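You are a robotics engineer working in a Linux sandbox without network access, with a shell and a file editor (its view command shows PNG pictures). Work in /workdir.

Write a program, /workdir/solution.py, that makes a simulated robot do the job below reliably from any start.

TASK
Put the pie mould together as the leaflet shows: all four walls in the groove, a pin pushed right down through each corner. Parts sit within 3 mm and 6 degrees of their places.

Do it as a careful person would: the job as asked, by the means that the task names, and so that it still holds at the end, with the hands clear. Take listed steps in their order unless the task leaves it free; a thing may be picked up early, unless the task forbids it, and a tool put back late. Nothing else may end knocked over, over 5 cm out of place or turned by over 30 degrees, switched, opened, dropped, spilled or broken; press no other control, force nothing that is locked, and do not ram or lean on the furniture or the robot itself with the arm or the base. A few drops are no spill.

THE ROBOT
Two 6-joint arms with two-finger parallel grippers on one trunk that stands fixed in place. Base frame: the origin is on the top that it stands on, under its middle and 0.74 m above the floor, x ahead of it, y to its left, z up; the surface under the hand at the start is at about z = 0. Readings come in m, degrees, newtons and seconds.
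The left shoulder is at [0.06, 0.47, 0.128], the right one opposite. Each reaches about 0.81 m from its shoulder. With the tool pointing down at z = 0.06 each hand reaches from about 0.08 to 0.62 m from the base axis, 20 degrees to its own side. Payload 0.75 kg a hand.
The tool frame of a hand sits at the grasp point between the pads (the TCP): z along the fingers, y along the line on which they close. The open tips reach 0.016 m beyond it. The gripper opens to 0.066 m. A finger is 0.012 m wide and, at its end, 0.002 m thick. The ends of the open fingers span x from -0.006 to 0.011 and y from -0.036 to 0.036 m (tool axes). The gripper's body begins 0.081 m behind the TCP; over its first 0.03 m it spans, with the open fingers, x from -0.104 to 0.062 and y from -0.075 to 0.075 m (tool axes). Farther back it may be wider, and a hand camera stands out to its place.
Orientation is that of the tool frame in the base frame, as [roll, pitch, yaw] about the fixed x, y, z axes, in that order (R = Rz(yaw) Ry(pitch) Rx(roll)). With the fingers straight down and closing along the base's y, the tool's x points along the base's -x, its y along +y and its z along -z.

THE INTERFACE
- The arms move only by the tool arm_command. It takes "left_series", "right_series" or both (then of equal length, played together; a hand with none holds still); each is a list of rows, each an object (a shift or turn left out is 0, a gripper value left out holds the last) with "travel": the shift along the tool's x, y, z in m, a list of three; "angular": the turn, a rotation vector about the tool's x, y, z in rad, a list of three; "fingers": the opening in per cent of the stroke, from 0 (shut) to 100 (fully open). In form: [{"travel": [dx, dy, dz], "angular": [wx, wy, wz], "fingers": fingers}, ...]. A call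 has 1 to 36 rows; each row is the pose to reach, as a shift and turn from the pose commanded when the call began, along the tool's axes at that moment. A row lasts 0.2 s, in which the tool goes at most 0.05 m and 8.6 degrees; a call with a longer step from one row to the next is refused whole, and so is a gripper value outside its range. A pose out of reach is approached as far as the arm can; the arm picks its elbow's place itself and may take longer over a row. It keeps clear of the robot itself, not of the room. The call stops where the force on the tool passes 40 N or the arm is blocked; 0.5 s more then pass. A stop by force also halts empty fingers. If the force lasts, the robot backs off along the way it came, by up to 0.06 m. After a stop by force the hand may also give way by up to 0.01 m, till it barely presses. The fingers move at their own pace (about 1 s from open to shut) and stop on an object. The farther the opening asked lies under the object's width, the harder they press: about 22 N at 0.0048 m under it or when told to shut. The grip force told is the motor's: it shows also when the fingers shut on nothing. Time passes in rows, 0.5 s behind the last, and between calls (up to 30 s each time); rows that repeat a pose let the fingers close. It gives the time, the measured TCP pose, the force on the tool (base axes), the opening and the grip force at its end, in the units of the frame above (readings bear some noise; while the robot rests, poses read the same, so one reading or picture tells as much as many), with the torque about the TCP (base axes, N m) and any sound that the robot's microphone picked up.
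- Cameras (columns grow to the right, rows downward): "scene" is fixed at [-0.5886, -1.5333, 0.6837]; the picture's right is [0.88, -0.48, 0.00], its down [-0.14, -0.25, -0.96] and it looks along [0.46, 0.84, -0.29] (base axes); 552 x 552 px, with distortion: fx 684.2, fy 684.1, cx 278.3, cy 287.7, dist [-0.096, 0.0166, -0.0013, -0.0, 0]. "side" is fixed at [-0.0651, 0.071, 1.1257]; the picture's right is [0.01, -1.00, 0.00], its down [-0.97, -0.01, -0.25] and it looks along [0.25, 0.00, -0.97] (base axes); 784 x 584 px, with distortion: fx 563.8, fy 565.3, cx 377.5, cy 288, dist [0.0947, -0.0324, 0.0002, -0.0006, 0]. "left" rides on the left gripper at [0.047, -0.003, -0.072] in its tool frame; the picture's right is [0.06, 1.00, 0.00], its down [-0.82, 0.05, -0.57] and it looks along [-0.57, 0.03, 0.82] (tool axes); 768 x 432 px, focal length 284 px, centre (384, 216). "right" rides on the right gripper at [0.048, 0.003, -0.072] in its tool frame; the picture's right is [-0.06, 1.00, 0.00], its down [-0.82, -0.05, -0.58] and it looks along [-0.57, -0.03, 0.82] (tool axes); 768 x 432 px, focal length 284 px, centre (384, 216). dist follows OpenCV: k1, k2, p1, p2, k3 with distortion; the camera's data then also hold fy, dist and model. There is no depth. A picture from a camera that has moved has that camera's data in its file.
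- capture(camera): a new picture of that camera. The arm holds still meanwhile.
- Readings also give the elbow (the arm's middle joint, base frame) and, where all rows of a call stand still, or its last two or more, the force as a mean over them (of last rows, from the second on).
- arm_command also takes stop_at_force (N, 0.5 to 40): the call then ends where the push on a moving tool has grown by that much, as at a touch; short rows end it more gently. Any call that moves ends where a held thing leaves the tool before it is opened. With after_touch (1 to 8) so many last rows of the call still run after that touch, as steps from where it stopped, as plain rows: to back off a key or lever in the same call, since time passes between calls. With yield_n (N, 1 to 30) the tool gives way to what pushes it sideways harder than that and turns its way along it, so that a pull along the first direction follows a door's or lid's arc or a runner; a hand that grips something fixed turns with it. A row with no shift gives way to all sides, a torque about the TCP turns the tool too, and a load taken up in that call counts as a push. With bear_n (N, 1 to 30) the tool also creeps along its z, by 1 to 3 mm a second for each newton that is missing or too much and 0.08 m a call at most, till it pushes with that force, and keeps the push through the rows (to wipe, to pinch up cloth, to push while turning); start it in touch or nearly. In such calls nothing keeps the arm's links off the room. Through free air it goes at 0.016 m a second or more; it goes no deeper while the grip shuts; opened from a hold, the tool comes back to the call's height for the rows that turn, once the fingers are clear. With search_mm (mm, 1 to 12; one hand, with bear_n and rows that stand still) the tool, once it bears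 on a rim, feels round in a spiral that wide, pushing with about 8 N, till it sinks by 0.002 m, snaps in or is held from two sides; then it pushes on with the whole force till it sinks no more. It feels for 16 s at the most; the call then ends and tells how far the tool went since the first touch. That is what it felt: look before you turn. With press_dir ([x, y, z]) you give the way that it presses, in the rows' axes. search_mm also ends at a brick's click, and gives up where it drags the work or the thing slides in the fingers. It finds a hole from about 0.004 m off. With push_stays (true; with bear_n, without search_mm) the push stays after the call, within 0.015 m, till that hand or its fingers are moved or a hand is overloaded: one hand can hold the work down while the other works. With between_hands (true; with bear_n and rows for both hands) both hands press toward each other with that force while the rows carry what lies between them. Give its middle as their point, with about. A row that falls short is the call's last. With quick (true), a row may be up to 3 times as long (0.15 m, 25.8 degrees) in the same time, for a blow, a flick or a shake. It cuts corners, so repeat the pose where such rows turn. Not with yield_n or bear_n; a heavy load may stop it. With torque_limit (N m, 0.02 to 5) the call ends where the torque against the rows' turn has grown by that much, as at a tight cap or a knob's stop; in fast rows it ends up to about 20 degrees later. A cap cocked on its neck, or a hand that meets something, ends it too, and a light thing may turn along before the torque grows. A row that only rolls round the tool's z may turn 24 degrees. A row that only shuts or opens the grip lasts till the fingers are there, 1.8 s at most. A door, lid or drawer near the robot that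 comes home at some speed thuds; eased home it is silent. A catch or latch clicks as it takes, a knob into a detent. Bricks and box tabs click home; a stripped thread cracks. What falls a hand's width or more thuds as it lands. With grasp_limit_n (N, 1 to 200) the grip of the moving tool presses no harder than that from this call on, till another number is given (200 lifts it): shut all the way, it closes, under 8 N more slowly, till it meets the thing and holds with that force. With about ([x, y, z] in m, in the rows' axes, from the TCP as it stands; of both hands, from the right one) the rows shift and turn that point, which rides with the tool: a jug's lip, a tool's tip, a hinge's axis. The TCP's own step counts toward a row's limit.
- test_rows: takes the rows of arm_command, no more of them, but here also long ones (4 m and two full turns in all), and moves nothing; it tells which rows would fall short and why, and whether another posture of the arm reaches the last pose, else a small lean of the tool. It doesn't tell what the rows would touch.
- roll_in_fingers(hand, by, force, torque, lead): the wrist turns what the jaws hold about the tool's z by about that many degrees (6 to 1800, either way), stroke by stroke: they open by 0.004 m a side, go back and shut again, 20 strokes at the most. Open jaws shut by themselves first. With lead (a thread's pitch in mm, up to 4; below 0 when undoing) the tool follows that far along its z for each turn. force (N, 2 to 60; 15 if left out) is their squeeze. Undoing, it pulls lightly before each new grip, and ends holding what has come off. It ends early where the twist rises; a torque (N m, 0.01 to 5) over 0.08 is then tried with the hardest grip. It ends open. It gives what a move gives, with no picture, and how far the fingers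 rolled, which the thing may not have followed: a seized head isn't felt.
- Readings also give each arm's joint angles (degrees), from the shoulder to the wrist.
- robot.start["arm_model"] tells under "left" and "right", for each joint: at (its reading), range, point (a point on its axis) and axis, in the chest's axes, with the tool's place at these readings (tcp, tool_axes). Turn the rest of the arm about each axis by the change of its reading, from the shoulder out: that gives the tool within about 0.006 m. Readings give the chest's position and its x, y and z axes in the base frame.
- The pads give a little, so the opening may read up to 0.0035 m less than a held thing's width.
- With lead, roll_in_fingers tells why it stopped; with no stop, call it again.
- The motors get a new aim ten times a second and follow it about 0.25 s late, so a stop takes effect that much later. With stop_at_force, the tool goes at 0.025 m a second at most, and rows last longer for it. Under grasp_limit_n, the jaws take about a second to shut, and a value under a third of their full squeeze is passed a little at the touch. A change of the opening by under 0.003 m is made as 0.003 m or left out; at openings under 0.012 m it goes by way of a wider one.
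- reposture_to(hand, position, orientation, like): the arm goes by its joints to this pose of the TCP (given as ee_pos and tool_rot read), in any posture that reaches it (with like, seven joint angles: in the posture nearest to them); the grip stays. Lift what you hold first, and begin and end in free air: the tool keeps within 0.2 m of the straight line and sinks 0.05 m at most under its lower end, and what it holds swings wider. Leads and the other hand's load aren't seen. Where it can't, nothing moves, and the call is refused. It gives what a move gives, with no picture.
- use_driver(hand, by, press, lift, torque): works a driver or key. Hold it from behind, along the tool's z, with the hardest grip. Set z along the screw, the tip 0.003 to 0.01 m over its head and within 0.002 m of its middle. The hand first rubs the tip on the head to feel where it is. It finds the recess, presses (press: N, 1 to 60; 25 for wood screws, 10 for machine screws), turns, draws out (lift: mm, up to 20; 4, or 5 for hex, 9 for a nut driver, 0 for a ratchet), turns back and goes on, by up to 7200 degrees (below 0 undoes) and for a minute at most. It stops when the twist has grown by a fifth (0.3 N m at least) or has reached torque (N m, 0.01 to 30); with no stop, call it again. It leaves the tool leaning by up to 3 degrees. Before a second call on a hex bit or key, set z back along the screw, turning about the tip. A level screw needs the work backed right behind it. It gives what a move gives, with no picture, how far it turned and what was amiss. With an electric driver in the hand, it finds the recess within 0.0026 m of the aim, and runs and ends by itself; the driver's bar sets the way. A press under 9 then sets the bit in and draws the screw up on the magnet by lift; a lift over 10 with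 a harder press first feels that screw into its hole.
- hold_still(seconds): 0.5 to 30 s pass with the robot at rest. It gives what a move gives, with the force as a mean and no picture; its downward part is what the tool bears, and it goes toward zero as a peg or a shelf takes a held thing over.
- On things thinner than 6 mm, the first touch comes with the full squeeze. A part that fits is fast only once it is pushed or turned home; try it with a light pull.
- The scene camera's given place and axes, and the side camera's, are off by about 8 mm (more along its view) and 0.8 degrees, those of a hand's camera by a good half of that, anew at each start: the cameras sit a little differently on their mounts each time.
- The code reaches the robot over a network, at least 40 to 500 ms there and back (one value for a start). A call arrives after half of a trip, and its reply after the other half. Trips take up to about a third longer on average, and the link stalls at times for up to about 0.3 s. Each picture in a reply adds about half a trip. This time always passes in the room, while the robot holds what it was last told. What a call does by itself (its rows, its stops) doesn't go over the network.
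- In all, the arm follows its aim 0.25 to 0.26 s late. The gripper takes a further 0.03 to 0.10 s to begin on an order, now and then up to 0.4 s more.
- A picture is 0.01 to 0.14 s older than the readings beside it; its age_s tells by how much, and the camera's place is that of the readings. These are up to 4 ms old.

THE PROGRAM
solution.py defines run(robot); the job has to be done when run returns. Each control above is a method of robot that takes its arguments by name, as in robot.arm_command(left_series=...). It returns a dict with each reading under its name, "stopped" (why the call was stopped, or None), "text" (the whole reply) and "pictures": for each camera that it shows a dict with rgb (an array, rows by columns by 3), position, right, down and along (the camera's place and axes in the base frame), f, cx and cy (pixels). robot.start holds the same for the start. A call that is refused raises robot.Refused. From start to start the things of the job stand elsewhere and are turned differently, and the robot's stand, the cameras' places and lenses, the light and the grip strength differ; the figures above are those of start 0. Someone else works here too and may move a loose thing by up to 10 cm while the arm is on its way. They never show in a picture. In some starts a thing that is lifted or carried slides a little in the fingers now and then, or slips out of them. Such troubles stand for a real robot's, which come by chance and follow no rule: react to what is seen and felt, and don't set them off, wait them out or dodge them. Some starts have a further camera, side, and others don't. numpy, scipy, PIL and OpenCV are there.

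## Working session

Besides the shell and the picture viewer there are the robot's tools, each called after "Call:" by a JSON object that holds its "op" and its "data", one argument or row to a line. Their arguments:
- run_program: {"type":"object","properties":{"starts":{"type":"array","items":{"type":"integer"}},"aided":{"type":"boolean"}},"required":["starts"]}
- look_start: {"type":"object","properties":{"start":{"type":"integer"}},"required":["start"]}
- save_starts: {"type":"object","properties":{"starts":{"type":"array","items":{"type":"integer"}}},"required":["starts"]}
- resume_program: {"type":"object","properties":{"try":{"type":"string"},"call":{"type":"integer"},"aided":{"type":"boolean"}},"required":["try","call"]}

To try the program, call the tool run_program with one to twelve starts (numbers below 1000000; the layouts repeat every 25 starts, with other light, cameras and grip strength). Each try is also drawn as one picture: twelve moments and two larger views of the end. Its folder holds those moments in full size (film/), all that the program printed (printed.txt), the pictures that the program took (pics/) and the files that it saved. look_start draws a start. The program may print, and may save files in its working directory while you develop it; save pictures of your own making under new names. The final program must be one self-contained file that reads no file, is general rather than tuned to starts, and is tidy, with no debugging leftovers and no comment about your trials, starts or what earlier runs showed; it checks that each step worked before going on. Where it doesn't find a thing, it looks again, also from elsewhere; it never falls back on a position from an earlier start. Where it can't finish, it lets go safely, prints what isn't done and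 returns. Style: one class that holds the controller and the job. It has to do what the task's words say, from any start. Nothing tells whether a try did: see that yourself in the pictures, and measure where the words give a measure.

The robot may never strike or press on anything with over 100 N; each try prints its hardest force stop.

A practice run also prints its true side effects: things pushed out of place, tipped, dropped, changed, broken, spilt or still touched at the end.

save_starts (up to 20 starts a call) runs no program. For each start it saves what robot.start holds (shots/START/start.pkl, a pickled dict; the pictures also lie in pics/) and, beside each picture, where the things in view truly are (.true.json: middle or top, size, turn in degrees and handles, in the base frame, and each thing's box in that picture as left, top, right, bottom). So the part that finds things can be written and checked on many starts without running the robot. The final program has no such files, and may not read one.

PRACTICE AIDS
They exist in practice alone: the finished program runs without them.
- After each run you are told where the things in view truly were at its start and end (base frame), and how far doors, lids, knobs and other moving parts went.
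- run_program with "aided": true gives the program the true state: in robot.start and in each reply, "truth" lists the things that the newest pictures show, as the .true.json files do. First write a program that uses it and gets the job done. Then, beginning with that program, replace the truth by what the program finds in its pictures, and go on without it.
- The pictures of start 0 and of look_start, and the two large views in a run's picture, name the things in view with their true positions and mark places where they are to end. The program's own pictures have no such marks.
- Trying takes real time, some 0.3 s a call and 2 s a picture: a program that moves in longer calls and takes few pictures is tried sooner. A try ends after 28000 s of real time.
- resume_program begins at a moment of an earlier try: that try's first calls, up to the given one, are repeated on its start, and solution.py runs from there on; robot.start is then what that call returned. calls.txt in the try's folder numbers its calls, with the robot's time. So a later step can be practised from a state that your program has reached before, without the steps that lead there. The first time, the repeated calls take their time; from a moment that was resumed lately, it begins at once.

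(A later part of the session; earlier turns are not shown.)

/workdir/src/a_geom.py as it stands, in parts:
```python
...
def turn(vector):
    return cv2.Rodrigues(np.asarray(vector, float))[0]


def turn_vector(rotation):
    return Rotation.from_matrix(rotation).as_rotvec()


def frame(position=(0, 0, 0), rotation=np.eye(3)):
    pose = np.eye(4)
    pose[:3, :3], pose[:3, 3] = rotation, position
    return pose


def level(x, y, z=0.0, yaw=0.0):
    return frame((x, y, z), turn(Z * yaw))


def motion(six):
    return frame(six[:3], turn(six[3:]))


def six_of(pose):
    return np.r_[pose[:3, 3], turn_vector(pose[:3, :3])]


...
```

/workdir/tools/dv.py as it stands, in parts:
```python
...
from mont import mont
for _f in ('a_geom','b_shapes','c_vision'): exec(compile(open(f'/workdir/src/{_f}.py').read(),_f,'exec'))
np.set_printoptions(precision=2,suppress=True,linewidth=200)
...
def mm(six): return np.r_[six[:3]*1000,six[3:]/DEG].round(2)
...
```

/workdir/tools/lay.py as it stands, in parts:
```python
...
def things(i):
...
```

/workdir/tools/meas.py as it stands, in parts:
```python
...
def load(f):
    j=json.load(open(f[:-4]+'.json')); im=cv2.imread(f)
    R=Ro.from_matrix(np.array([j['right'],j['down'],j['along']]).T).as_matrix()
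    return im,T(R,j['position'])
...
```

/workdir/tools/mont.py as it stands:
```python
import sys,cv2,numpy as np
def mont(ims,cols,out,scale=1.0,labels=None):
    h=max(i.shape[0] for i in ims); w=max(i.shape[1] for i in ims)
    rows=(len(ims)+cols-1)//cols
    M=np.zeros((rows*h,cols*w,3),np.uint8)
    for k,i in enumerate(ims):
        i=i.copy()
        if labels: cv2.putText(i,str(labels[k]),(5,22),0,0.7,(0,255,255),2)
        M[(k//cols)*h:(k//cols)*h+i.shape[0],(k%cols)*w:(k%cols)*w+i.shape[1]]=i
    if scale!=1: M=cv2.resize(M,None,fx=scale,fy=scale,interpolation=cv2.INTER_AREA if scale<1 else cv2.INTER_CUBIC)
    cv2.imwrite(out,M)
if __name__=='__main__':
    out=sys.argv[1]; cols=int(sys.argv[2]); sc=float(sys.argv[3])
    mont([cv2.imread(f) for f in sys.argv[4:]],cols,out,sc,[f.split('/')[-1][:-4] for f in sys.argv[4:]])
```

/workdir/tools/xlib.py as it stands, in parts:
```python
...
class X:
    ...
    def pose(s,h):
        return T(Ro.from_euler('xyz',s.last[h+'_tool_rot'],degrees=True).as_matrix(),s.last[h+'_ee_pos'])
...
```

Call:
{"op": "run_program", "data": {
  "starts": [0],
  "aided": true
}}

```text
start 0: the program ran to its end; ended at 73 s after 81 calls; force stops 0; side effects: none; picture: runs/006_start0/film.png
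truly, at the start (base frame, m): mould base middle [0.159, 0.019, 0.007], turned 88.0 degrees; short mould wall middle [0.26, -0.29, 0.052], turned -61.0 degrees; long mould wall middle [0.132, 0.275, 0.052], turned -81.0 degrees; short mould wall middle [0.312, -0.261, 0.052], turned -61.0 degrees; long mould wall middle [0.191, 0.285, 0.052], turned -81.0 degrees; corner pin middle [0.042, -0.1, 0.058], turned -95.0 degrees; corner pin middle [0.035, -0.145, 0.058], turned -95.0 degrees; corner pin middle [0.031, -0.19, 0.058], turned -95.0 degrees; corner pin middle [0.027, -0.237, 0.058], turned -95.0 degrees; narrow rack middle [0.286, -0.276, 0.015], turned -61.0 degrees; wide rack middle [0.161, 0.28, 0.015], turned -81.0 degrees; leaflet middle [0.491, -0.119, 0.133], turned -94.0 degrees
truly, at the end (base frame, m): mould base middle [0.156, -0.032, 0.007], turned 88.0 degrees; short mould wall middle [0.26, -0.29, 0.052], turned -61.0 degrees; long mould wall middle [0.132, 0.275, 0.052], turned -81.0 degrees; short mould wall middle [0.312, -0.261, 0.052], turned -61.0 degrees; long mould wall middle [0.191, 0.285, 0.052], turned -81.0 degrees; corner pin middle [0.042, -0.1, 0.058], turned -95.0 degrees; corner pin middle [0.035, -0.145, 0.058], turned -95.0 degrees; corner pin middle [0.031, -0.19, 0.058], turned -95.0 degrees; corner pin middle [0.027, -0.237, 0.058], turned -95.0 degrees; pin block middle [0.034, -0.169, 0.018], turned -95.0 degrees; narrow rack middle [0.286, -0.276, 0.015], turned -61.0 degrees; leaflet middle [0.491, -0.119, 0.133], turned -94.0 degrees; wide rack middle [0.161, 0.28, 0.015], turned -81.0 degrees
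2, 0.2, 0.2], [1.1, 1.6, 2.5, 2.8, 3.4, 3.6, 3.7, 3.8], [-2.5, -2.4, -2.2, -2.1, -2.2, -2.7, -2.9, -3.5]]
after [ 0.2  3.8 -3.5 -0.   0.1 -0.3] [1.4, 2.9, 0.8]
back [ 3.4  3.5 -6.  -0.4  0.2 -0.3] [0.9, 4.4, 0.2]
dither [-0.3  2.2 -5.7 -0.7  0.4 -0.4] [-0.3, 0.7, -0.4]
back [-2.4  0.1 -2.   0.   0.2 -0.7] [-1.2, -3.4, -0.5]
dither [-1.7  1.   0.1  0.1  0.2 -0.3] [-0.6, -3.6, -0.9]
back [ 2.3  4.3 -8.3 -0.5  0.4 -0.7] [1.5, 3.6, 0.7]
dither [-1.2  1.2 -7.2 -0.8  0.4 -0.2] [0.0, -0.3, -0.3]
go right [ 0.16 -0.08  0.14] err [-0.2 -1.9 -0.4] [ 0.3 -0.1 -0. ] None [2.1, 3.0, 0.2] 58.5 [75.6, 9.7, 0.0, 94.7, -0.1, 75.4, -12.4]
loc base [146.91  19.32   9.     3.92   1.71  87.24] {0: np.float64(0.7)}
mv [-1.44  0.76 -0.57  0.07  0.06 -0.13] None [-1.2, -1.9, -0.8] 0.0 15.8
loc base [152.81  18.68   7.98   3.01   0.55  86.62] {0: np.float64(0.6)}
mv [ 0.87 -0.4  -1.86  0.08 -0.23 -0.02] None [0.2, 0.5, 1.5] 0.0 15.9
clock: 64.3
left_ee_pos: [0.3169, 0.3101, 0.3279]
left_tool_rot: [179.4, -0.9, 180.0]
left_force: [0.1, 0.5, -0.7]
left_torque: [0.01, 0.0, 0.03]
left_width: 0.0661
left_grip_force: 0.1
left_joint angles: [31.9, -7.2, 0.0, 78.8, 0.0, 109.5, 31.9]
left_elbow: [0.0781, 0.459, 0.4331]
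right_ee_pos: [0.1514, -0.0438, 0.0364]
right_tool_rot: [178.1, 1.3, -93.2]
right_force: [0.0, 0.1, 0.2]
right_torque: [0.01, -0.02, 0.03]
right_width: 0.0
right_grip_force: 16.1
right_joint angles: [76.9, 22.6, 0.0, 96.5, 2.4, 60.0, -11.1]
right_elbow: [0.099, -0.3041, 0.382]
right joints allow a turn about the tool's z of: [180.0, -160.0]
chest position: [0.0001, 0.0, 0.128]
chest axes: [[1.0, 0.0, 0.0], [0.0, 1.0, 0.0], [0.0, 0.0, 1.0]]
stopped in row 4 (right hand): the force on the tool changed by as much as was asked; the commanded pose now lies on the row's line, as far along as the tool got
touch [ -47.4   -23.7  -103.3     1.45    1.86   -3.48] [0.0, 0.1, 0.2]
[ -61.68   -1.06   30.12    0.28 -179.78    0.66]
press [ -48.    -24.   -103.2     1.35    2.07   -3.58] [0.4, 0.4, 1.7]
drag [ -50.7   -38.7  -103.4     1.76    1.95   -3.77] [0.9, 5.3, 3.9]
truth mould base [([0.158, 0.016, 0.007], 88.0, 0)]
drag [ -50.3   -60.1  -104.1     1.65    1.96   -3.57] [-0.4, 4.8, 2.7]
truth mould base [([0.158, 0.007, 0.007], 88.0, 0)]
drag [ -49.6   -79.9  -104.3     1.65    1.86   -3.68] [1.1, 4.5, 2.5]
truth mould base [([0.157, -0.012, 0.007], 88.0, 0)]
drag [ -49.8   -99.3  -104.7     1.85    1.85   -3.47] [0.2, 4.8, 2.7]
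truth mould base [([0.156, -0.032, 0.007], 88.0, 0)]
```

```bash
cd /workdir; head -24 runs/006_start0/printed.txt; cat runs/006_start0/calls.txt | head -20; ls runs/006_start0/pics
```

```text
left mount [ -0.85  -3.39 -11.53   0.18   0.23   0.01] {(0, 0): np.float64(0.7201759277722198)}
right mount [ 0.54  0.93 10.3  -0.01 -0.38 -0.08] {(0, 0): np.float64(0.7596110868124554)}
go right [ 0.25 -0.25  0.22] err [-0.9 -1.9 -1.7] [-1.  -0.3 -0.7] None [-0.6, -1.0, -1.3] 3.8 [49.7, -12.9, 0.0, 105.9, -0.9, 87.6, -39.6]
go right [ 0.2  -0.02  0.14] err [-1.2 -0.1 -0.3] [-0.1 -0.   0.3] None [-1.2, -3.3, -0.7] 6.9 [72.8, 23.5, 0.0, 74.3, 0.0, 82.4, -17.5]
[1. 0. 0.] [[0.0, 0.1, 0.5, 1.4, 2.0, 3.3, 3.8, 5.2], [0.2, 0.3, 1.8, 1.7, 1.4, 1.5, 1.2, 1.3], [0.0, 0.1, -0.1, 0.8, 0.5, 0.5, 0.6, 0.1]]
[-1. -0. -0.] [[5.3, 5.4, 5.4, 5.3, 5.2, 4.9, 2.9, 2.4], [1.4, 1.5, 1.5, 1.6, 1.7, 1.8, 2.9, 3.0], [0.2, 0.2, 0.2, 0.2, 0.2, 0.2, 0.0, -0.1]]
[0. 1. 0.] [[2.3, 2.2, 2.2, 1.6, 1.9, 1.9, 2.2, 1.8], [2.9, 2.9, 3.3, 4.4, 5.4, 6.1, 7.5, 8.2], [-0.1, -0.1, -0.3, -0.6, -0.3, 0.6, 0.1, 0.2]]
[-0. -1. -0.] [[1.8, 1.8, 1.8, 1.4, 1.2, 0.8, 0.7, 0.4], [8.4, 8.6, 8.9, 8.1, 7.1, 6.4, 5.7, 4.7], [0.2, 0.2, -0.1, -1.8, -3.7, -4.9, -6.1, -7.2]]
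[0. 0. 1.] [[0.4, 0.4, 0.2, 0.2, -0.3, -0.4, -0.5, -0.6], [4.6, 4.0, 3.6, 3.5, 2.7, 2.0, 1.5, 0.8], [-7.1, -6.8, -5.4, -5.3, -4.8, -3.9, -3.6, -2.9]]
[-0. -0. -1.] [[-0.5, -0.4, -0.3, -0.2, 0.1, 0.2, 0.2, 0.2], [1.1, 1.6, 2.5, 2.8, 3.4, 3.6, 3.7, 3.8], [-2.5, -2.4, -2.2, -2.1, -2.2, -2.7, -2.9, -3.5]]
after [ 0.2  3.8 -3.5 -0.   0.1 -0.3] [1.4, 2.9, 0.8]
back [ 3.4  3.5 -6.  -0.4  0.2 -0.3] [0.9, 4.4, 0.2]
dither [-0.3  2.2 -5.7 -0.7  0.4 -0.4] [-0.3, 0.7, -0.4]
back [-2.4  0.1 -2.   0.   0.2 -0.7] [-1.2, -3.4, -0.5]
dither [-1.7  1.   0.1  0.1  0.2 -0.3] [-0.6, -3.6, -0.9]
back [ 2.3  4.3 -8.3 -0.5  0.4 -0.7] [1.5, 3.6, 0.7]
dither [-1.2  1.2 -7.2 -0.8  0.4 -0.2] [0.0, -0.3, -0.3]
go right [ 0.16 -0.08  0.14] err [-0.2 -1.9 -0.4] [ 0.3 -0.1 -0. ] None [2.1, 3.0, 0.2] 58.5 [75.6, 9.7, 0.0, 94.7, -0.1, 75.4, -12.4]
loc base [146.91  19.32   9.     3.92   1.71  87.24] {0: np.float64(0.7)}
mv [-1.44  0.76 -0.57  0.07  0.06 -0.13] None [-1.2, -1.9, -0.8] 0.0 15.8
loc base [152.81  18.68   7.98   3.01   0.55  86.62] {0: np.float64(0.6)}
mv [ 0.87 -0.4  -1.86  0.08 -0.23 -0.02] None [0.2, 0.5, 1.5] 0.0 15.9
clock: 64.3
left_ee_pos: [0.3169, 0.3101, 0.3279]
1 3.8 s arm_command
2 6.2 s arm_command
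3 6.9 s arm_command
4 7.7 s arm_command
5 8.5 s arm_command
6 9.2 s arm_command
7 10.0 s arm_command
8 10.8 s arm_command
9 11.6 s arm_command
10 12.3 s arm_command
11 13.1 s arm_command
12 13.9 s arm_command
13 14.7 s arm_command
14 15.4 s arm_command
15 16.2 s arm_command
16 17.0 s arm_command
17 17.8 s arm_command
18 18.5 s arm_command
19 19.3 s arm_command
20 20.1 s arm_command
000_left.json
000_left.png
000_right.json
000_right.png
000_scene.json
000_scene.png
000_side.json
000_side.png
073_right.json
073_right.png
076_right.json
076_right.png
080_right.json
080_right.png
081_scene.json
081_scene.png
085_side.json
085_side.png
088_side.json
088_side.png
090_side.json
090_side.png
092_side.json
092_side.png
```

```bash
cd /workdir
cat > src/d_arm.py <<'E'


# ---------------------------------------------------------------- the arms

SHOULDERS = {'left': np.array([0.06, 0.47, 0.128]), 'right': np.array([0.06, -0.47, 0.128])}
UPPER_ARM, FOREARM, HAND_LENGTH = np.array([0.06, 0, 0.3]), 0.3, 0.1997
JOINT_LIMITS = np.radians([(-175, -104, 2, -175, -105, -175), (175, 70, 178, 175, 126, 175)])


def links(hand, q):
    """The frames of the elbow, the wrist and the tool for six joint angles."""
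    upper = turn(Z * q[0]) @ turn(Y * q[1])
    elbow = frame(SHOULDERS[hand] + upper @ UPPER_ARM, upper @ turn(Y * q[2]))
    wrist = elbow @ frame(Z * FOREARM, turn(Z * q[3]) @ turn(Y * q[4]))
    return elbow, wrist, wrist @ level(0, 0, HAND_LENGTH, q[5])


def forward(hand, q):
    return links(hand, q)[2]


def backward(hand, pose):
    """The joint angles for a tool pose, elbow up and wrist bent down; the nearest stretch if it is out of reach."""
    wrist = pose[:3, 3] - HAND_LENGTH * pose[:3, 2] - SHOULDERS[hand]
    span, upper, crook = norm(wrist), norm(UPPER_ARM), math.atan2(UPPER_ARM[0], UPPER_ARM[2])
    bend = math.acos(np.clip((span ** 2 - upper ** 2 - FOREARM ** 2) / (2 * upper * FOREARM), -1, 1))
    lean = math.atan2(norm(wrist[:2]), wrist[2]) - math.atan2(FOREARM * math.sin(bend), upper + FOREARM * math.cos(bend))
    waist = math.atan2(wrist[1], wrist[0])
    rest = (turn(Z * waist) @ turn(Y * (lean + bend))).T @ pose[:3, :3]
    return np.array([waist, lean - crook, bend + crook, math.atan2(rest[1, 2], rest[0, 2]),
                     math.acos(np.clip(rest[2, 2], -1, 1)), math.atan2(rest[2, 1], -rest[2, 0])])
E
sed -i "s/('a_geom','b_shapes','c_vision')/('a_geom','b_shapes','c_vision','d_arm')/" tools/dv.py
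cat >> tools/dv.py <<'E'
def rpose(r,h): return frame(r[h+'_ee_pos'],Rotation.from_euler('xyz',r[h+'_tool_rot'],degrees=True).as_matrix())
def rq(r,h): return np.array(r[h+'_joint angles'])[[0,1,3,4,5,6]]*DEG*((-1,1,1,-1,1,-1) if h=='left' else 1)
def jac(h,q):
    M=forward(h,q); return np.array([np.r_[(N:=forward(h,q+d*1e-6))[:3,3]-M[:3,3],turn_vector(N[:3,:3]@M[:3,:3].T)]/1e-6 for d in np.eye(6)]).T
E
cd tools; cat > t5.py <<'E'
from dv import *
st,log=pickle.load(open('/workdir/runs/006_start0/log.pkl','rb'))
h='right'; A=rpose(st,h); q0=backward(h,A)
for name,k,r in log:
    if name!='arm_command': continue
    row=k['right_series'][-1]; A=A@motion(np.r_[row['travel'],row['angular']])
    P=rpose(r,h); q=backward(h,P); c=backward(h,A)
    tau=jac(h,q).T@np.r_[r[h+'_force'],r[h+'_torque']]
    print('lag',(c-q)/DEG,'dq',(q-q0)/DEG,'tau',tau,'chk',np.abs(q-rq(r,h)).max().round(4)); q0=q
print([ (mm(six_of(inv(forward(h,rq(s,h)))@rpose(s,h)))) for h in ('left','right') for s in [pickle.load(open(f'/workdir/shots/{i}/start.pkl','rb')) for i in range(3)]])
E
python3 t5.py
```

```text
lag [-0.49 -0.01 -0.32  0.87 -0.25 -1.23] dq [ 49.4   -9.19   6.57  -0.78   2.   -39.87] tau [-0.09  0.27  0.63 -0.    0.23  0.03] chk 0.0019
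lag [-0.02 -0.29 -0.85  1.19  0.05  0.03] dq [ 23.18  36.2  -31.34   0.26  -5.21  21.62] tau [ 0.11  0.72  1.39  0.04  0.73 -0.03] chk 0.0029
lag [-0.17 -0.27 -0.93  1.22  0.02  0.18] dq [ 0.01  0.1  -0.26  0.57  0.03  0.54] tau [ 0.12  0.32  1.08 -0.    0.73 -0.04] chk 0.0031
lag [-0.28 -0.18 -1.07  1.2   0.17  0.07] dq [-0.01 -0.03  0.05  0.03 -0.11 -0.01] tau [ 0.37  0.11  0.89  0.13  0.7  -0.05] chk 0.0043
lag [-0.39 -0.14 -1.11  1.2   0.17 -0.03] dq [-0.01  0.02 -0.06 -0.    0.03 -0.01] tau [-0.08  0.48  1.18 -0.1   0.74 -0.03] chk 0.0033
lag [-0.5  -0.34 -0.84  1.17  0.19 -0.14] dq [-0.01  0.26 -0.37  0.03  0.02 -0.01] tau [-0.01  0.68  1.31 -0.05  0.72 -0.01] chk 0.0021
lag [-0.51 -0.29 -0.74  1.17  0.05 -0.25] dq [-0.11  0.01 -0.19  0.    0.18 -0.01] tau [ 0.07  0.1   0.91 -0.01  0.69  0.02] chk 0.0022
lag [-0.54 -0.21 -0.92  1.17  0.15 -0.38] dq [-0.08 -0.01  0.08 -0.   -0.07  0.02] tau [-0.04 -0.01  0.64 -0.08  0.54 -0.  ] chk 0.0036
lag [-0.51 -0.25 -0.86  1.18  0.13 -0.45] dq [-0.15  0.1  -0.16  0.    0.06 -0.05] tau [ 0.17 -0.24  0.89  0.02  0.81 -0.02] chk 0.0026
lag [-0.56 -0.15 -0.99  1.18  0.16 -0.6 ] dq [-0.07 -0.03  0.03 -0.    0.    0.03] tau [ 0.35 -0.12  0.56  0.11  0.52  0.01] chk 0.0031
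lag [-0.52 -0.21 -0.99  1.18  0.23 -0.55] dq [-0.16  0.12 -0.1   0.   -0.02 -0.16] tau [-0.09  0.4   1.21 -0.04  0.76  0.04] chk 0.0031
lag [-0.39 -0.3  -0.83  1.18  0.15 -0.43] dq [-0.01  0.02 -0.06  0.    0.03 -0.01] tau [0.09 0.25 0.59 0.05 0.34 0.04] chk 0.0021
lag [-0.27 -0.39 -0.69  1.18  0.1  -0.31] dq [-0.01  0.03 -0.04  0.    0.02 -0.01] tau [0.21 0.59 0.63 0.07 0.23 0.04] chk 0.0014
lag [-0.15 -0.45 -0.59  1.17  0.06 -0.19] dq [0. 0. 0. 0. 0. 0.] tau [ 0.13 -0.1   0.3   0.02  0.3  -0.  ] chk 0.0014
lag [-0.05 -0.53 -0.47  1.17  0.02 -0.09] dq [ 0.02  0.01 -0.02 -0.    0.01  0.02] tau [ 0.29 -0.11  0.5   0.11  0.48  0.01] chk 0.0012
lag [ 0.06 -0.54 -0.46  1.14  0.11  0.02] dq [ 0.   -0.06  0.09  0.03 -0.13 -0.  ] tau [-0.27 -0.37 -0.16 -0.16  0.07 -0.07] chk 0.0043
lag [ 0.14 -0.61 -0.36  1.14  0.07  0.1 ] dq [ 0.04  0.   -0.   -0.    0.    0.04] tau [-0.19 -0.23  0.08 -0.14  0.2  -0.04] chk 0.0043
lag [-0.02 -0.77 -0.14  1.14  0.01  0.04] dq [ 0.27  0.1  -0.12 -0.    0.02  0.17] tau [-0.01 -0.48 -0.67 -0.03 -0.28 -0.06] chk 0.0016
lag [ 0.04 -0.82 -0.08  1.13  0.    0.1 ] dq [ 0.06 -0.01  0.03 -0.   -0.02  0.06] tau [ 0.03 -0.17 -0.49 -0.06 -0.28 -0.09] chk 0.002
lag [ 0.07 -0.59 -0.44  1.13  0.14  0.13] dq [ 0.01 -0.03  0.04 -0.   -0.02  0.01] tau [-0.13  0.54  0.42 -0.06  0.08 -0.06] chk 0.0018
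lag [ 0.09 -0.39 -0.78  1.13  0.26  0.16] dq [ 0.01 -0.01  0.01 -0.   -0.    0.01] tau [-0.03  0.07  0.66 -0.03  0.47 -0.01] chk 0.0024
lag [ 0.1  -0.34 -0.89  1.16  0.24  0.16] dq [ 0.03  0.16 -0.21 -0.03  0.15  0.03] tau [-0.36  0.22  0.95 -0.19  0.61 -0.  ] chk 0.0019
lag [ 0.02 -0.33 -0.97  1.16  0.3   0.09] dq [ 0.11  0.19 -0.25 -0.    0.06  0.11] tau [ 0.22  0.43  1.16  0.06  0.69 -0.02] chk 0.0009
lag [ 0.06 -0.34 -0.9   1.16  0.24  0.13] dq [ 0.    0.21 -0.4  -0.    0.18  0.  ] tau [-0.05  0.27  1.23 -0.08  0.82 -0.05] chk 0.0027
lag [ 0.07 -0.25 -0.87  1.16  0.12  0.14] dq [ 0.02  0.12 -0.36 -0.    0.24  0.02] tau [-0.39  0.28  0.93 -0.21  0.57 -0.03] chk 0.0015
lag [ 0.09 -0.36 -0.79  1.16  0.15  0.16] dq [ 0.02  0.32 -0.41 -0.    0.09  0.02] tau [-0.17  0.22  1.17 -0.11  0.84 -0.01] chk 0.0019
lag [ 0.05 -0.27 -0.92  1.16  0.19  0.13] dq [ 0.07  0.12 -0.2  -0.    0.09  0.07] tau [ 0.01  0.25  1.19 -0.03  0.8  -0.  ] chk 0.0014
lag [ 0.01 -0.52 -0.52  1.16  0.04  0.09] dq [ 0.01  0.04 -0.07 -0.    0.02  0.01] tau [-0.05  0.54  0.7  -0.04  0.29 -0.02] chk 0.002
lag [-0.02 -0.69 -0.24  1.13  0.03  0.06] dq [-0.01 -0.03  0.05  0.03 -0.11 -0.01] tau [ 0.43 -0.22 -0.12  0.16  0.06 -0.02] chk 0.0028
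lag [-0.05 -0.9   0.03  1.1   0.06  0.03] dq [-0.   -0.    0.06  0.03 -0.15 -0.01] tau [-0.01 -0.34 -0.72 -0.03 -0.4  -0.03] chk 0.0039
lag [-0.13 -1.1   0.03  1.16  0.07 -0.06] dq [ 0.04 -0.    0.33 -0.06 -0.14  0.05] tau [ 0.08 -0.07 -0.6  -0.02 -0.42 -0.03] chk 0.0027
lag [-0.14 -1.3  -0.01  1.12  0.09 -0.07] dq [-0.03 -0.    0.37  0.04 -0.15 -0.03] tau [ 0.05 -0.18 -0.94  0.01 -0.65  0.  ] chk 0.0026
lag [-0.22 -1.51  0.1   1.18  0.01 -0.16] dq [ 0.05  0.01  0.22 -0.06 -0.04  0.05] tau [-0.14  0.1  -0.92 -0.11 -0.78 -0.01] chk 0.0025
lag [-0.21 -1.69  0.16  1.12  0.   -0.15] dq [-0.04 -0.02  0.27  0.07 -0.12 -0.05] tau [ 0.23 -0.09 -1.03  0.1  -0.77  0.01] chk 0.0035
lag [-0.26 -1.77  0.08  1.15  0.07 -0.2 ] dq [ 0.01 -0.12  0.4  -0.03 -0.19  0.02] tau [ 0.05 -0.05 -1.37  0.04 -1.07  0.01] chk 0.0036
lag [-0.26 -1.78 -0.08  1.15  0.24 -0.2 ] dq [-0.   -0.02  0.02 -0.    0.01 -0.  ] tau [-0.18 -0.19 -0.99 -0.11 -0.72  0.  ] chk 0.0039
lag [-0.22 -1.84 -0.12  1.11  0.12 -0.15] dq [-0.04  0.03 -0.11  0.04  0.3  -0.04] tau [-0.15  0.15 -0.7  -0.08 -0.68  0.01] chk 0.002
lag [-0.24 -1.74 -0.21  1.11  0.11 -0.16] dq [ 0.01 -0.13 -0.05  0.    0.19  0.01] tau [-0.45  0.17 -0.6  -0.21 -0.6   0.01] chk 0.0014
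lag [-0.23 -1.74 -0.38  1.11  0.28 -0.16] dq [-0.   -0.02  0.02 -0.    0.01 -0.  ] tau [ 0.15  0.5  -0.5   0.1  -0.69  0.02] chk 0.0014
lag [-0.28 -1.64 -0.65  1.14  0.34 -0.2 ] dq [ 0.04 -0.14  0.12 -0.03  0.11  0.05] tau [-0.12  0.65 -0.25 -0.03 -0.56 -0.  ] chk 0.0017
lag [-0.25 -1.65 -0.64  1.1   0.13 -0.17] dq [-0.03 -0.01 -0.15  0.04  0.38 -0.03] tau [ 0.03  0.64  0.2   0.02 -0.22  0.02] chk 0.0016
lag [-0.26 -1.64 -0.81  1.13  0.18 -0.18] dq [ 0.01 -0.05  0.02 -0.03  0.13  0.01] tau [ 0.02  0.74  0.39 -0.06 -0.11  0.01] chk 0.0011
lag [-0.25 -1.5  -1.09  1.13  0.32 -0.16] dq [-0.01 -0.17  0.13 -0.    0.03 -0.01] tau [-0.18  0.97  0.57 -0.06 -0.05 -0.  ] chk 0.0034
lag [-0.23 -1.45 -0.88  1.1   0.17 -0.15] dq [-0.01 -0.02 -0.05  0.03 -0.03 -0.02] tau [ 0.36  0.35  0.03  0.14 -0.15  0.  ] chk 0.0024
lag [-0.27 -1.44 -0.7   1.17  0.1  -0.19] dq [ 0.03  0.01 -0.04 -0.07 -0.1   0.04] tau [ 0.31 -0.34 -0.12  0.13  0.11 -0.01] chk 0.0017
lag [-0.26 -1.45 -0.44  1.11  0.05 -0.18] dq [-0.    0.04 -0.11  0.06 -0.13 -0.01] tau [-0.08  0.32 -0.27 -0.07 -0.38 -0.03] chk 0.0014
lag [-0.28 -1.39 -0.32  1.18 -0.01 -0.21] dq [ 0.03 -0.03  0.02 -0.07 -0.12  0.03] tau [ 0.27  0.31 -0.23  0.12 -0.31 -0.01] chk 0.002
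lag [-0.23 -1.3  -0.3   1.09  0.16 -0.15] dq [-0.05 -0.07  0.13  0.09 -0.35 -0.06] tau [-0.08 -0.19 -0.67 -0.   -0.4   0.02] chk 0.0027
lag [-0.25 -1.24 -0.3   1.16  0.23 -0.19] dq [ 0.02 -0.03  0.15 -0.07 -0.24  0.03] tau [-0.13 -0.02 -0.79 -0.09 -0.6   0.  ] chk 0.0034
lag [-0.25 -1.24 -0.15  1.16  0.07 -0.19] dq [ 0.    0.03 -0.    0.   -0.02  0.  ] tau [ 0.07 -0.32 -1.16  0.   -0.76  0.  ] chk 0.0033
lag [-0.24 -1.18 -0.17  1.13  0.13 -0.18] dq [-0.01 -0.03  0.17  0.03 -0.23 -0.01] tau [-0.23 -0.29 -0.94 -0.1  -0.58  0.  ] chk 0.0027
lag [-0.35 -0.08 -1.36  1.17  0.46 -0.42] dq [-0.7   1.4  -4.73 -0.04  3.11 -0.49] tau [-0.23  0.73  1.31 -0.09  0.72  0.02] chk 0.0022
lag [ 0.12 -1.7   0.18  1.15 -0.11  0.18] dq [ 0.33 -0.89  4.39  0.01 -2.87  0.13] tau [ 0.26 -0.08 -1.15  0.09 -0.9  -0.04] chk 0.003
lag [-0.21 -1.46 -0.16  1.04 -0.36 -0.24] dq [ 0.34 -0.25  0.34  0.11  0.25  0.42] tau [ 0.23  0.23  0.01  0.14 -0.08 -0.  ] chk 0.002
lag [ 0.12 -1.68  0.12  1.   -0.33 -0.15] dq [ 0.51 -1.95  5.12  0.04 -3.27  0.69] tau [-0.09 -0.25 -1.07 -0.08 -0.68 -0.04] chk 0.0016
lag [-0.37 -0.26 -1.34  1.03  0.36 -0.69] dq [-0.35  0.77 -3.95 -0.03  2.55 -0.24] tau [0.05 0.2  1.02 0.09 0.71 0.03] chk 0.0022
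lag [-0.31 -0.35 -0.79  1.   -0.01 -0.23] dq [-0.06  0.09 -0.55  0.03  0.36 -0.46] tau [-0.21  0.39  1.14 -0.12  0.73 -0.01] chk 0.0031
lag [-0.52 -0.26 -1.22  1.01  0.34 -0.88] dq [-0.59  2.4  -5.49 -0.    3.1  -0.08] tau [-0.22  0.65  1.25 -0.06  0.71  0.08] chk 0.0032
lag [ 0.03 -1.98  0.19  0.98  0.01 -0.29] dq [ 0.24 -0.79  4.54  0.02 -3.12  0.13] tau [-0.1  -0.27 -1.1  -0.09 -0.73 -0.07] chk 0.0039
lag [-0.3  -1.32 -0.66  1.08 -0.09 -0.13] dq [ 0.33 -0.66  0.85 -0.09  0.1  -0.15] tau [-0.04  0.1   0.12  0.    0.02 -0.  ] chk 0.0014
lag [ 0.26 -1.7   0.44  0.86 -0.27  0.27] dq [  2.09 -13.92  18.92   0.02  -6.56   4.27] tau [-0.13  0.15 -0.76 -0.08 -0.6  -0.04] chk 0.0033
lag [ 0.3  -1.17 -0.38  0.89  0.33  0.3 ] dq [ 0.52 -0.85  1.73 -0.17 -0.6   0.46] tau [-0.48  0.02 -0.94 -0.2  -0.63 -0.04] chk 0.0023
lag [ 0.23 -0.33 -0.71  1.44 -0.32 -0.49] dq [ 1.24  9.81 -0.76  3.69 -9.22  0.83] tau [0.39 0.38 0.8  0.12 0.41 0.01] chk 0.0024
lag [ 0.07 -0.39 -0.74  1.38 -0.14 -0.76] dq [ 0.    0.96 -0.34  0.63 -0.8  -0.51] tau [0.35 0.54 0.96 0.11 0.49 0.  ] chk 0.0022
lag [ 0.14 -0.35  0.39  1.01 -0.31 -0.22] dq [ 0.04  1.89  1.12 -0.94 -4.43  0.32] tau [-0.19 -0.02 -0.01 -0.09  0.02 -0.04] chk 0.0029
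lag [ 0.18 -0.4   0.08  1.24  0.18 -0.3 ] dq [-0.03  0.09  1.48 -0.64 -0.68  0.65] tau [ 0.03 -0.68 -0.56 -0.02 -0.09 -0.07] chk 0.0022
lag [ 0.15  1.74  1.37  1.69 -3.5  -0.58] dq [ 0.09  0.24  0.28 -0.28 -0.25  0.02] tau [ 0.04 -0.11 -0.1  -0.02 -0.03 -0.03] chk 0.0015
lag [ 0.18  2.15  1.59  1.52 -4.26 -0.61] dq [-0.01 -0.   -0.01  0.2   0.15 -0.01] tau [-0.11 -0.81 -0.64 -0.07 -0.13 -0.02] chk 0.0013
lag [-0.35  1.79  2.38  1.62 -4.24 -1.45] dq [-0.08 -2.64  4.36  0.02 -2.14  0.03] tau [ 0.04 -2.09 -2.88  0.13 -1.05  0.06] chk 0.0024
lag [-0.28  2.03  2.07  1.69 -4.26 -1.27] dq [-0.76 -3.17  5.21  0.06 -1.9  -1.06] tau [ 0.55 -1.46 -2.3   0.32 -0.87  0.03] chk 0.0043
lag [-0.24  2.13  2.13  1.88 -4.37 -1.49] dq [-0.77 -2.98  4.65 -0.05 -1.67 -0.71] tau [-0.01 -1.35 -2.31  0.04 -0.9   0.  ] chk 0.0028
lag [-0.29  2.27  2.07  1.88 -4.25 -1.38] dq [-0.78 -2.99  4.58  0.14 -1.75 -1.13] tau [ 0.34 -1.38 -2.39  0.21 -0.9   0.02] chk 0.0031
lag [-0.21  0.69  2.11  1.41 -4.6  -0.51] dq [-0.37 -6.82 -6.4  -0.29 15.09  0.17] tau [ 0.19  0.33  0.22  0.08 -0.04 -0.03] chk 0.0018
[array([ 0.16,  0.35, -0.24, -0.05, -0.17, -0.13]), array([ 0.06,  0.68, -0.44,  0.03, -0.11, -0.1 ]), array([-0.01,  0.25, -0.56,  0.1 , -0.03,  0.01]), array([ 0.45, -0.11, -0.3 , -0.01,  0.  ,  0.11]), array([ 0.34, -0.4 , -0.18, -0.04, -0.15,  0.  ]), array([ 0.1 , -0.26,  0.06, -0.02, -0.08,  0.03])]
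```

```bash
cd /workdir/tools; cat > t6.py <<'E'
from lay import *
for n in ('mould base','narrow rack','wide rack','pin block','leaflet'):
    a=np.array([[*things(i)[n][0]['centre'][:2],things(i)[n][0]['yaw']] for i in range(25) if n in things(i)])
    print(n,len(a),'x',a[:,0].min(),a[:,0].max(),'|y|',abs(a[:,1]).min(),abs(a[:,1]).max())
    if n!='mould base': print('   ',' '.join(f'({x:.2f},{y:.2f},{w:.0f})' for x,y,w in a))
print(set(k for i in range(25) for k in things(i)))
import pickle
for i in range(0,25,3):
    s=pickle.load(open(f'/workdir/shots/{i}/start.pkl','rb')); print(s['left_ee_pos'],s['right_ee_pos'],s['left_tool_rot'],s['chest position'])
E
python3 t6.py; ls ../runs/005_start0/pics/*.png | xargs -n1 basename | tr '\n' ' '; python3 mont.py ../view/m.png 3 .8 ../runs/005_start0/pics/0{05,08,11,14,17,45}_right.png 2>&1 | tail -1
```

```text
mould base 25 x 0.075 0.268 |y| 0.001 0.137
narrow rack 25 x -0.034 0.315 |y| 0.143 0.296
    (0.29,-0.28,-61) (0.32,-0.25,-93) (0.24,-0.21,-91) (0.12,0.25,73) (0.06,0.27,70) (-0.02,0.23,77) (0.06,0.17,111) (0.02,0.17,86) (0.07,0.27,95) (0.25,-0.28,-99) (0.19,-0.22,-115) (0.28,-0.18,-100) (0.11,0.23,92) (0.21,-0.14,-90) (-0.03,0.26,91) (0.18,-0.25,-60) (-0.02,0.27,61) (0.06,0.29,122) (0.06,0.29,95) (0.02,0.30,105) (0.26,-0.16,-76) (0.03,0.26,89) (0.22,-0.18,-98) (0.20,-0.15,-94) (0.19,-0.27,-97)
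wide rack 24 x 0.025 0.251 |y| 0.118 0.387
    (0.16,0.28,-81) (0.25,0.29,-127) (0.22,0.29,-74) (0.04,-0.20,103) (0.12,-0.22,90) (0.22,-0.27,100) (0.09,-0.25,123) (0.03,-0.18,90) (0.14,0.25,-56) (0.03,0.21,-111) (0.23,0.39,-114) (0.03,-0.21,93) (0.25,0.39,-116) (0.08,-0.23,91) (0.11,0.25,-65) (0.10,-0.23,66) (0.23,-0.12,107) (0.09,-0.25,63) (0.17,-0.22,62) (0.06,0.25,-101) (0.18,-0.24,92) (0.21,0.37,-109) (0.18,0.30,-107) (0.03,0.21,-73)
pin block 23 x 0.018 0.304 |y| 0.166 0.351
    (0.08,-0.25,-106) (0.02,-0.17,-80) (0.28,0.32,79) (0.25,0.32,75) (0.30,0.27,105) (0.23,0.30,82) (0.28,0.21,110) (0.23,0.28,89) (0.06,-0.25,-112) (0.06,-0.17,-84) (0.06,-0.21,-113) (0.25,0.32,95) (0.05,-0.18,-79) (0.13,0.25,77) (0.02,-0.25,-78) (0.21,0.35,70) (0.25,0.32,75) (0.22,0.34,58) (0.23,0.31,66) (0.08,-0.20,-77) (0.29,0.27,117) (0.06,-0.22,-112) (0.04,-0.18,-67)
leaflet 11 x 0.368 0.504 |y| 0.001 0.169
    (0.49,-0.12,-94) (0.50,0.04,-95) (0.50,-0.11,-92) (0.47,-0.05,-102) (0.44,-0.00,-107) (0.46,0.17,-92) (0.39,0.01,-89) (0.37,-0.03,-89) (0.49,0.15,-92) (0.45,0.01,-71) (0.40,-0.01,-91)
{'corner pin', 'leaflet', 'wide rack', 'pin block', 'long mould wall', 'short mould wall', 'narrow rack', 'mould base'}
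[0.317, 0.3099, 0.3279] [0.3944, -0.4687, 0.2021] [179.4, -0.9, 180.0] [0.0001, 0.0, 0.128]
[0.3331, 0.2527, 0.2502] [0.2868, -0.0141, 0.2329] [179.4, -0.8, 179.9] [0.0001, -0.0, 0.128]
[0.3551, 0.2199, 0.2131] [0.2805, -0.06, 0.2391] [179.2, -0.9, 179.8] [-0.0001, 0.0, 0.1278]
[0.3421, 0.0861, 0.2408] [0.3159, -0.1571, 0.2126] [178.9, -0.8, 179.6] [-0.0, -0.0002, 0.128]
[0.4348, 0.3787, 0.2373] [0.3498, -0.0371, 0.214] [179.6, -1.2, 179.9] [0.0002, -0.0, 0.128]
[0.3339, 0.1129, 0.2116] [0.3289, -0.1277, 0.2599] [179.0, -0.7, 179.8] [-0.0001, 0.0001, 0.1279]
[0.2548, 0.3332, 0.345] [0.2873, 0.0061, 0.2099] [179.4, -0.8, -180.0] [0.0, 0.0001, 0.1279]
[0.3279, 0.2597, 0.2726] [0.338, -0.0967, 0.2114] [179.3, -0.8, 179.7] [0.0001, -0.0001, 0.128]
[0.3605, 0.2107, 0.2131] [0.3245, -0.1359, 0.2119] [179.3, -0.9, 179.8] [-0.0001, 0.0001, 0.128]
000_left.png 000_right.png 000_scene.png 000_side.png 003_right.png 007_right.png 010_right.png 013_right.png 017_right.png 020_right.png 027_right.png 029_right.png 031_right.png 033_right.png 037_right.png 039_right.png 042_right.png 044_right.png 046_right.png 048_right.png 052_right.png 054_right.png 057_right.png 063_left.png 066_left.png 068_left.png 070_left.png 074_left.png 076_right.png 079_left.png 080_right.png AttributeError: 'NoneType' object has no attribute 'shape'
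```

```bash
cd /workdir/tools; python3 mont.py ../view/m.png 2 1.2 ../runs/005_start0/pics/0{07,10,29,42,68,57}_*.png; cat > t6.py <<'E'
import json,glob
for i in range(25):
    for f in glob.glob(f'/workdir/shots/{i}/pics/*.true.json')+glob.glob(f'/workdir/shots/{i+25}/pics/*.true.json'):
        t=[x for x in json.load(open(f))['things'] if 'leaf' in x['name']]
        if t: print(i,t[0]['centre'],t[0]['yaw'],t[0]['size']); break
    else: print(i,'none')
E
python3 t6.py; python3 mont.py ../view/m2.png 4 .6 ../shots/{3,4,5,8,17,18,22,12}/pics/000_side.png
```

```text
0 [0.491, -0.119, 0.133] -94.0 [0.42, 0.193, 0.265]
1 [0.502, 0.038, 0.133] -95.0 [0.42, 0.193, 0.265]
2 [0.504, -0.111, 0.133] -92.0 [0.42, 0.193, 0.265]
3 none
4 none
5 none
6 none
7 none
8 none
9 [0.475, -0.05, 0.133] -102.0 [0.42, 0.193, 0.265]
10 [0.443, -0.001, 0.133] -107.0 [0.42, 0.193, 0.265]
11 [0.459, 0.169, 0.133] -92.0 [0.42, 0.193, 0.265]
12 none
13 [0.391, 0.011, 0.133] -89.0 [0.42, 0.193, 0.265]
14 none
15 [0.368, -0.029, 0.133] -89.0 [0.42, 0.193, 0.265]
16 none
17 none
18 none
19 none
20 [0.489, 0.149, 0.133] -92.0 [0.42, 0.193, 0.265]
21 none
22 none
23 [0.451, 0.011, 0.133] -71.0 [0.42, 0.193, 0.265]
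24 [0.404, -0.013, 0.133] -91.0 [0.42, 0.193, 0.265]
```

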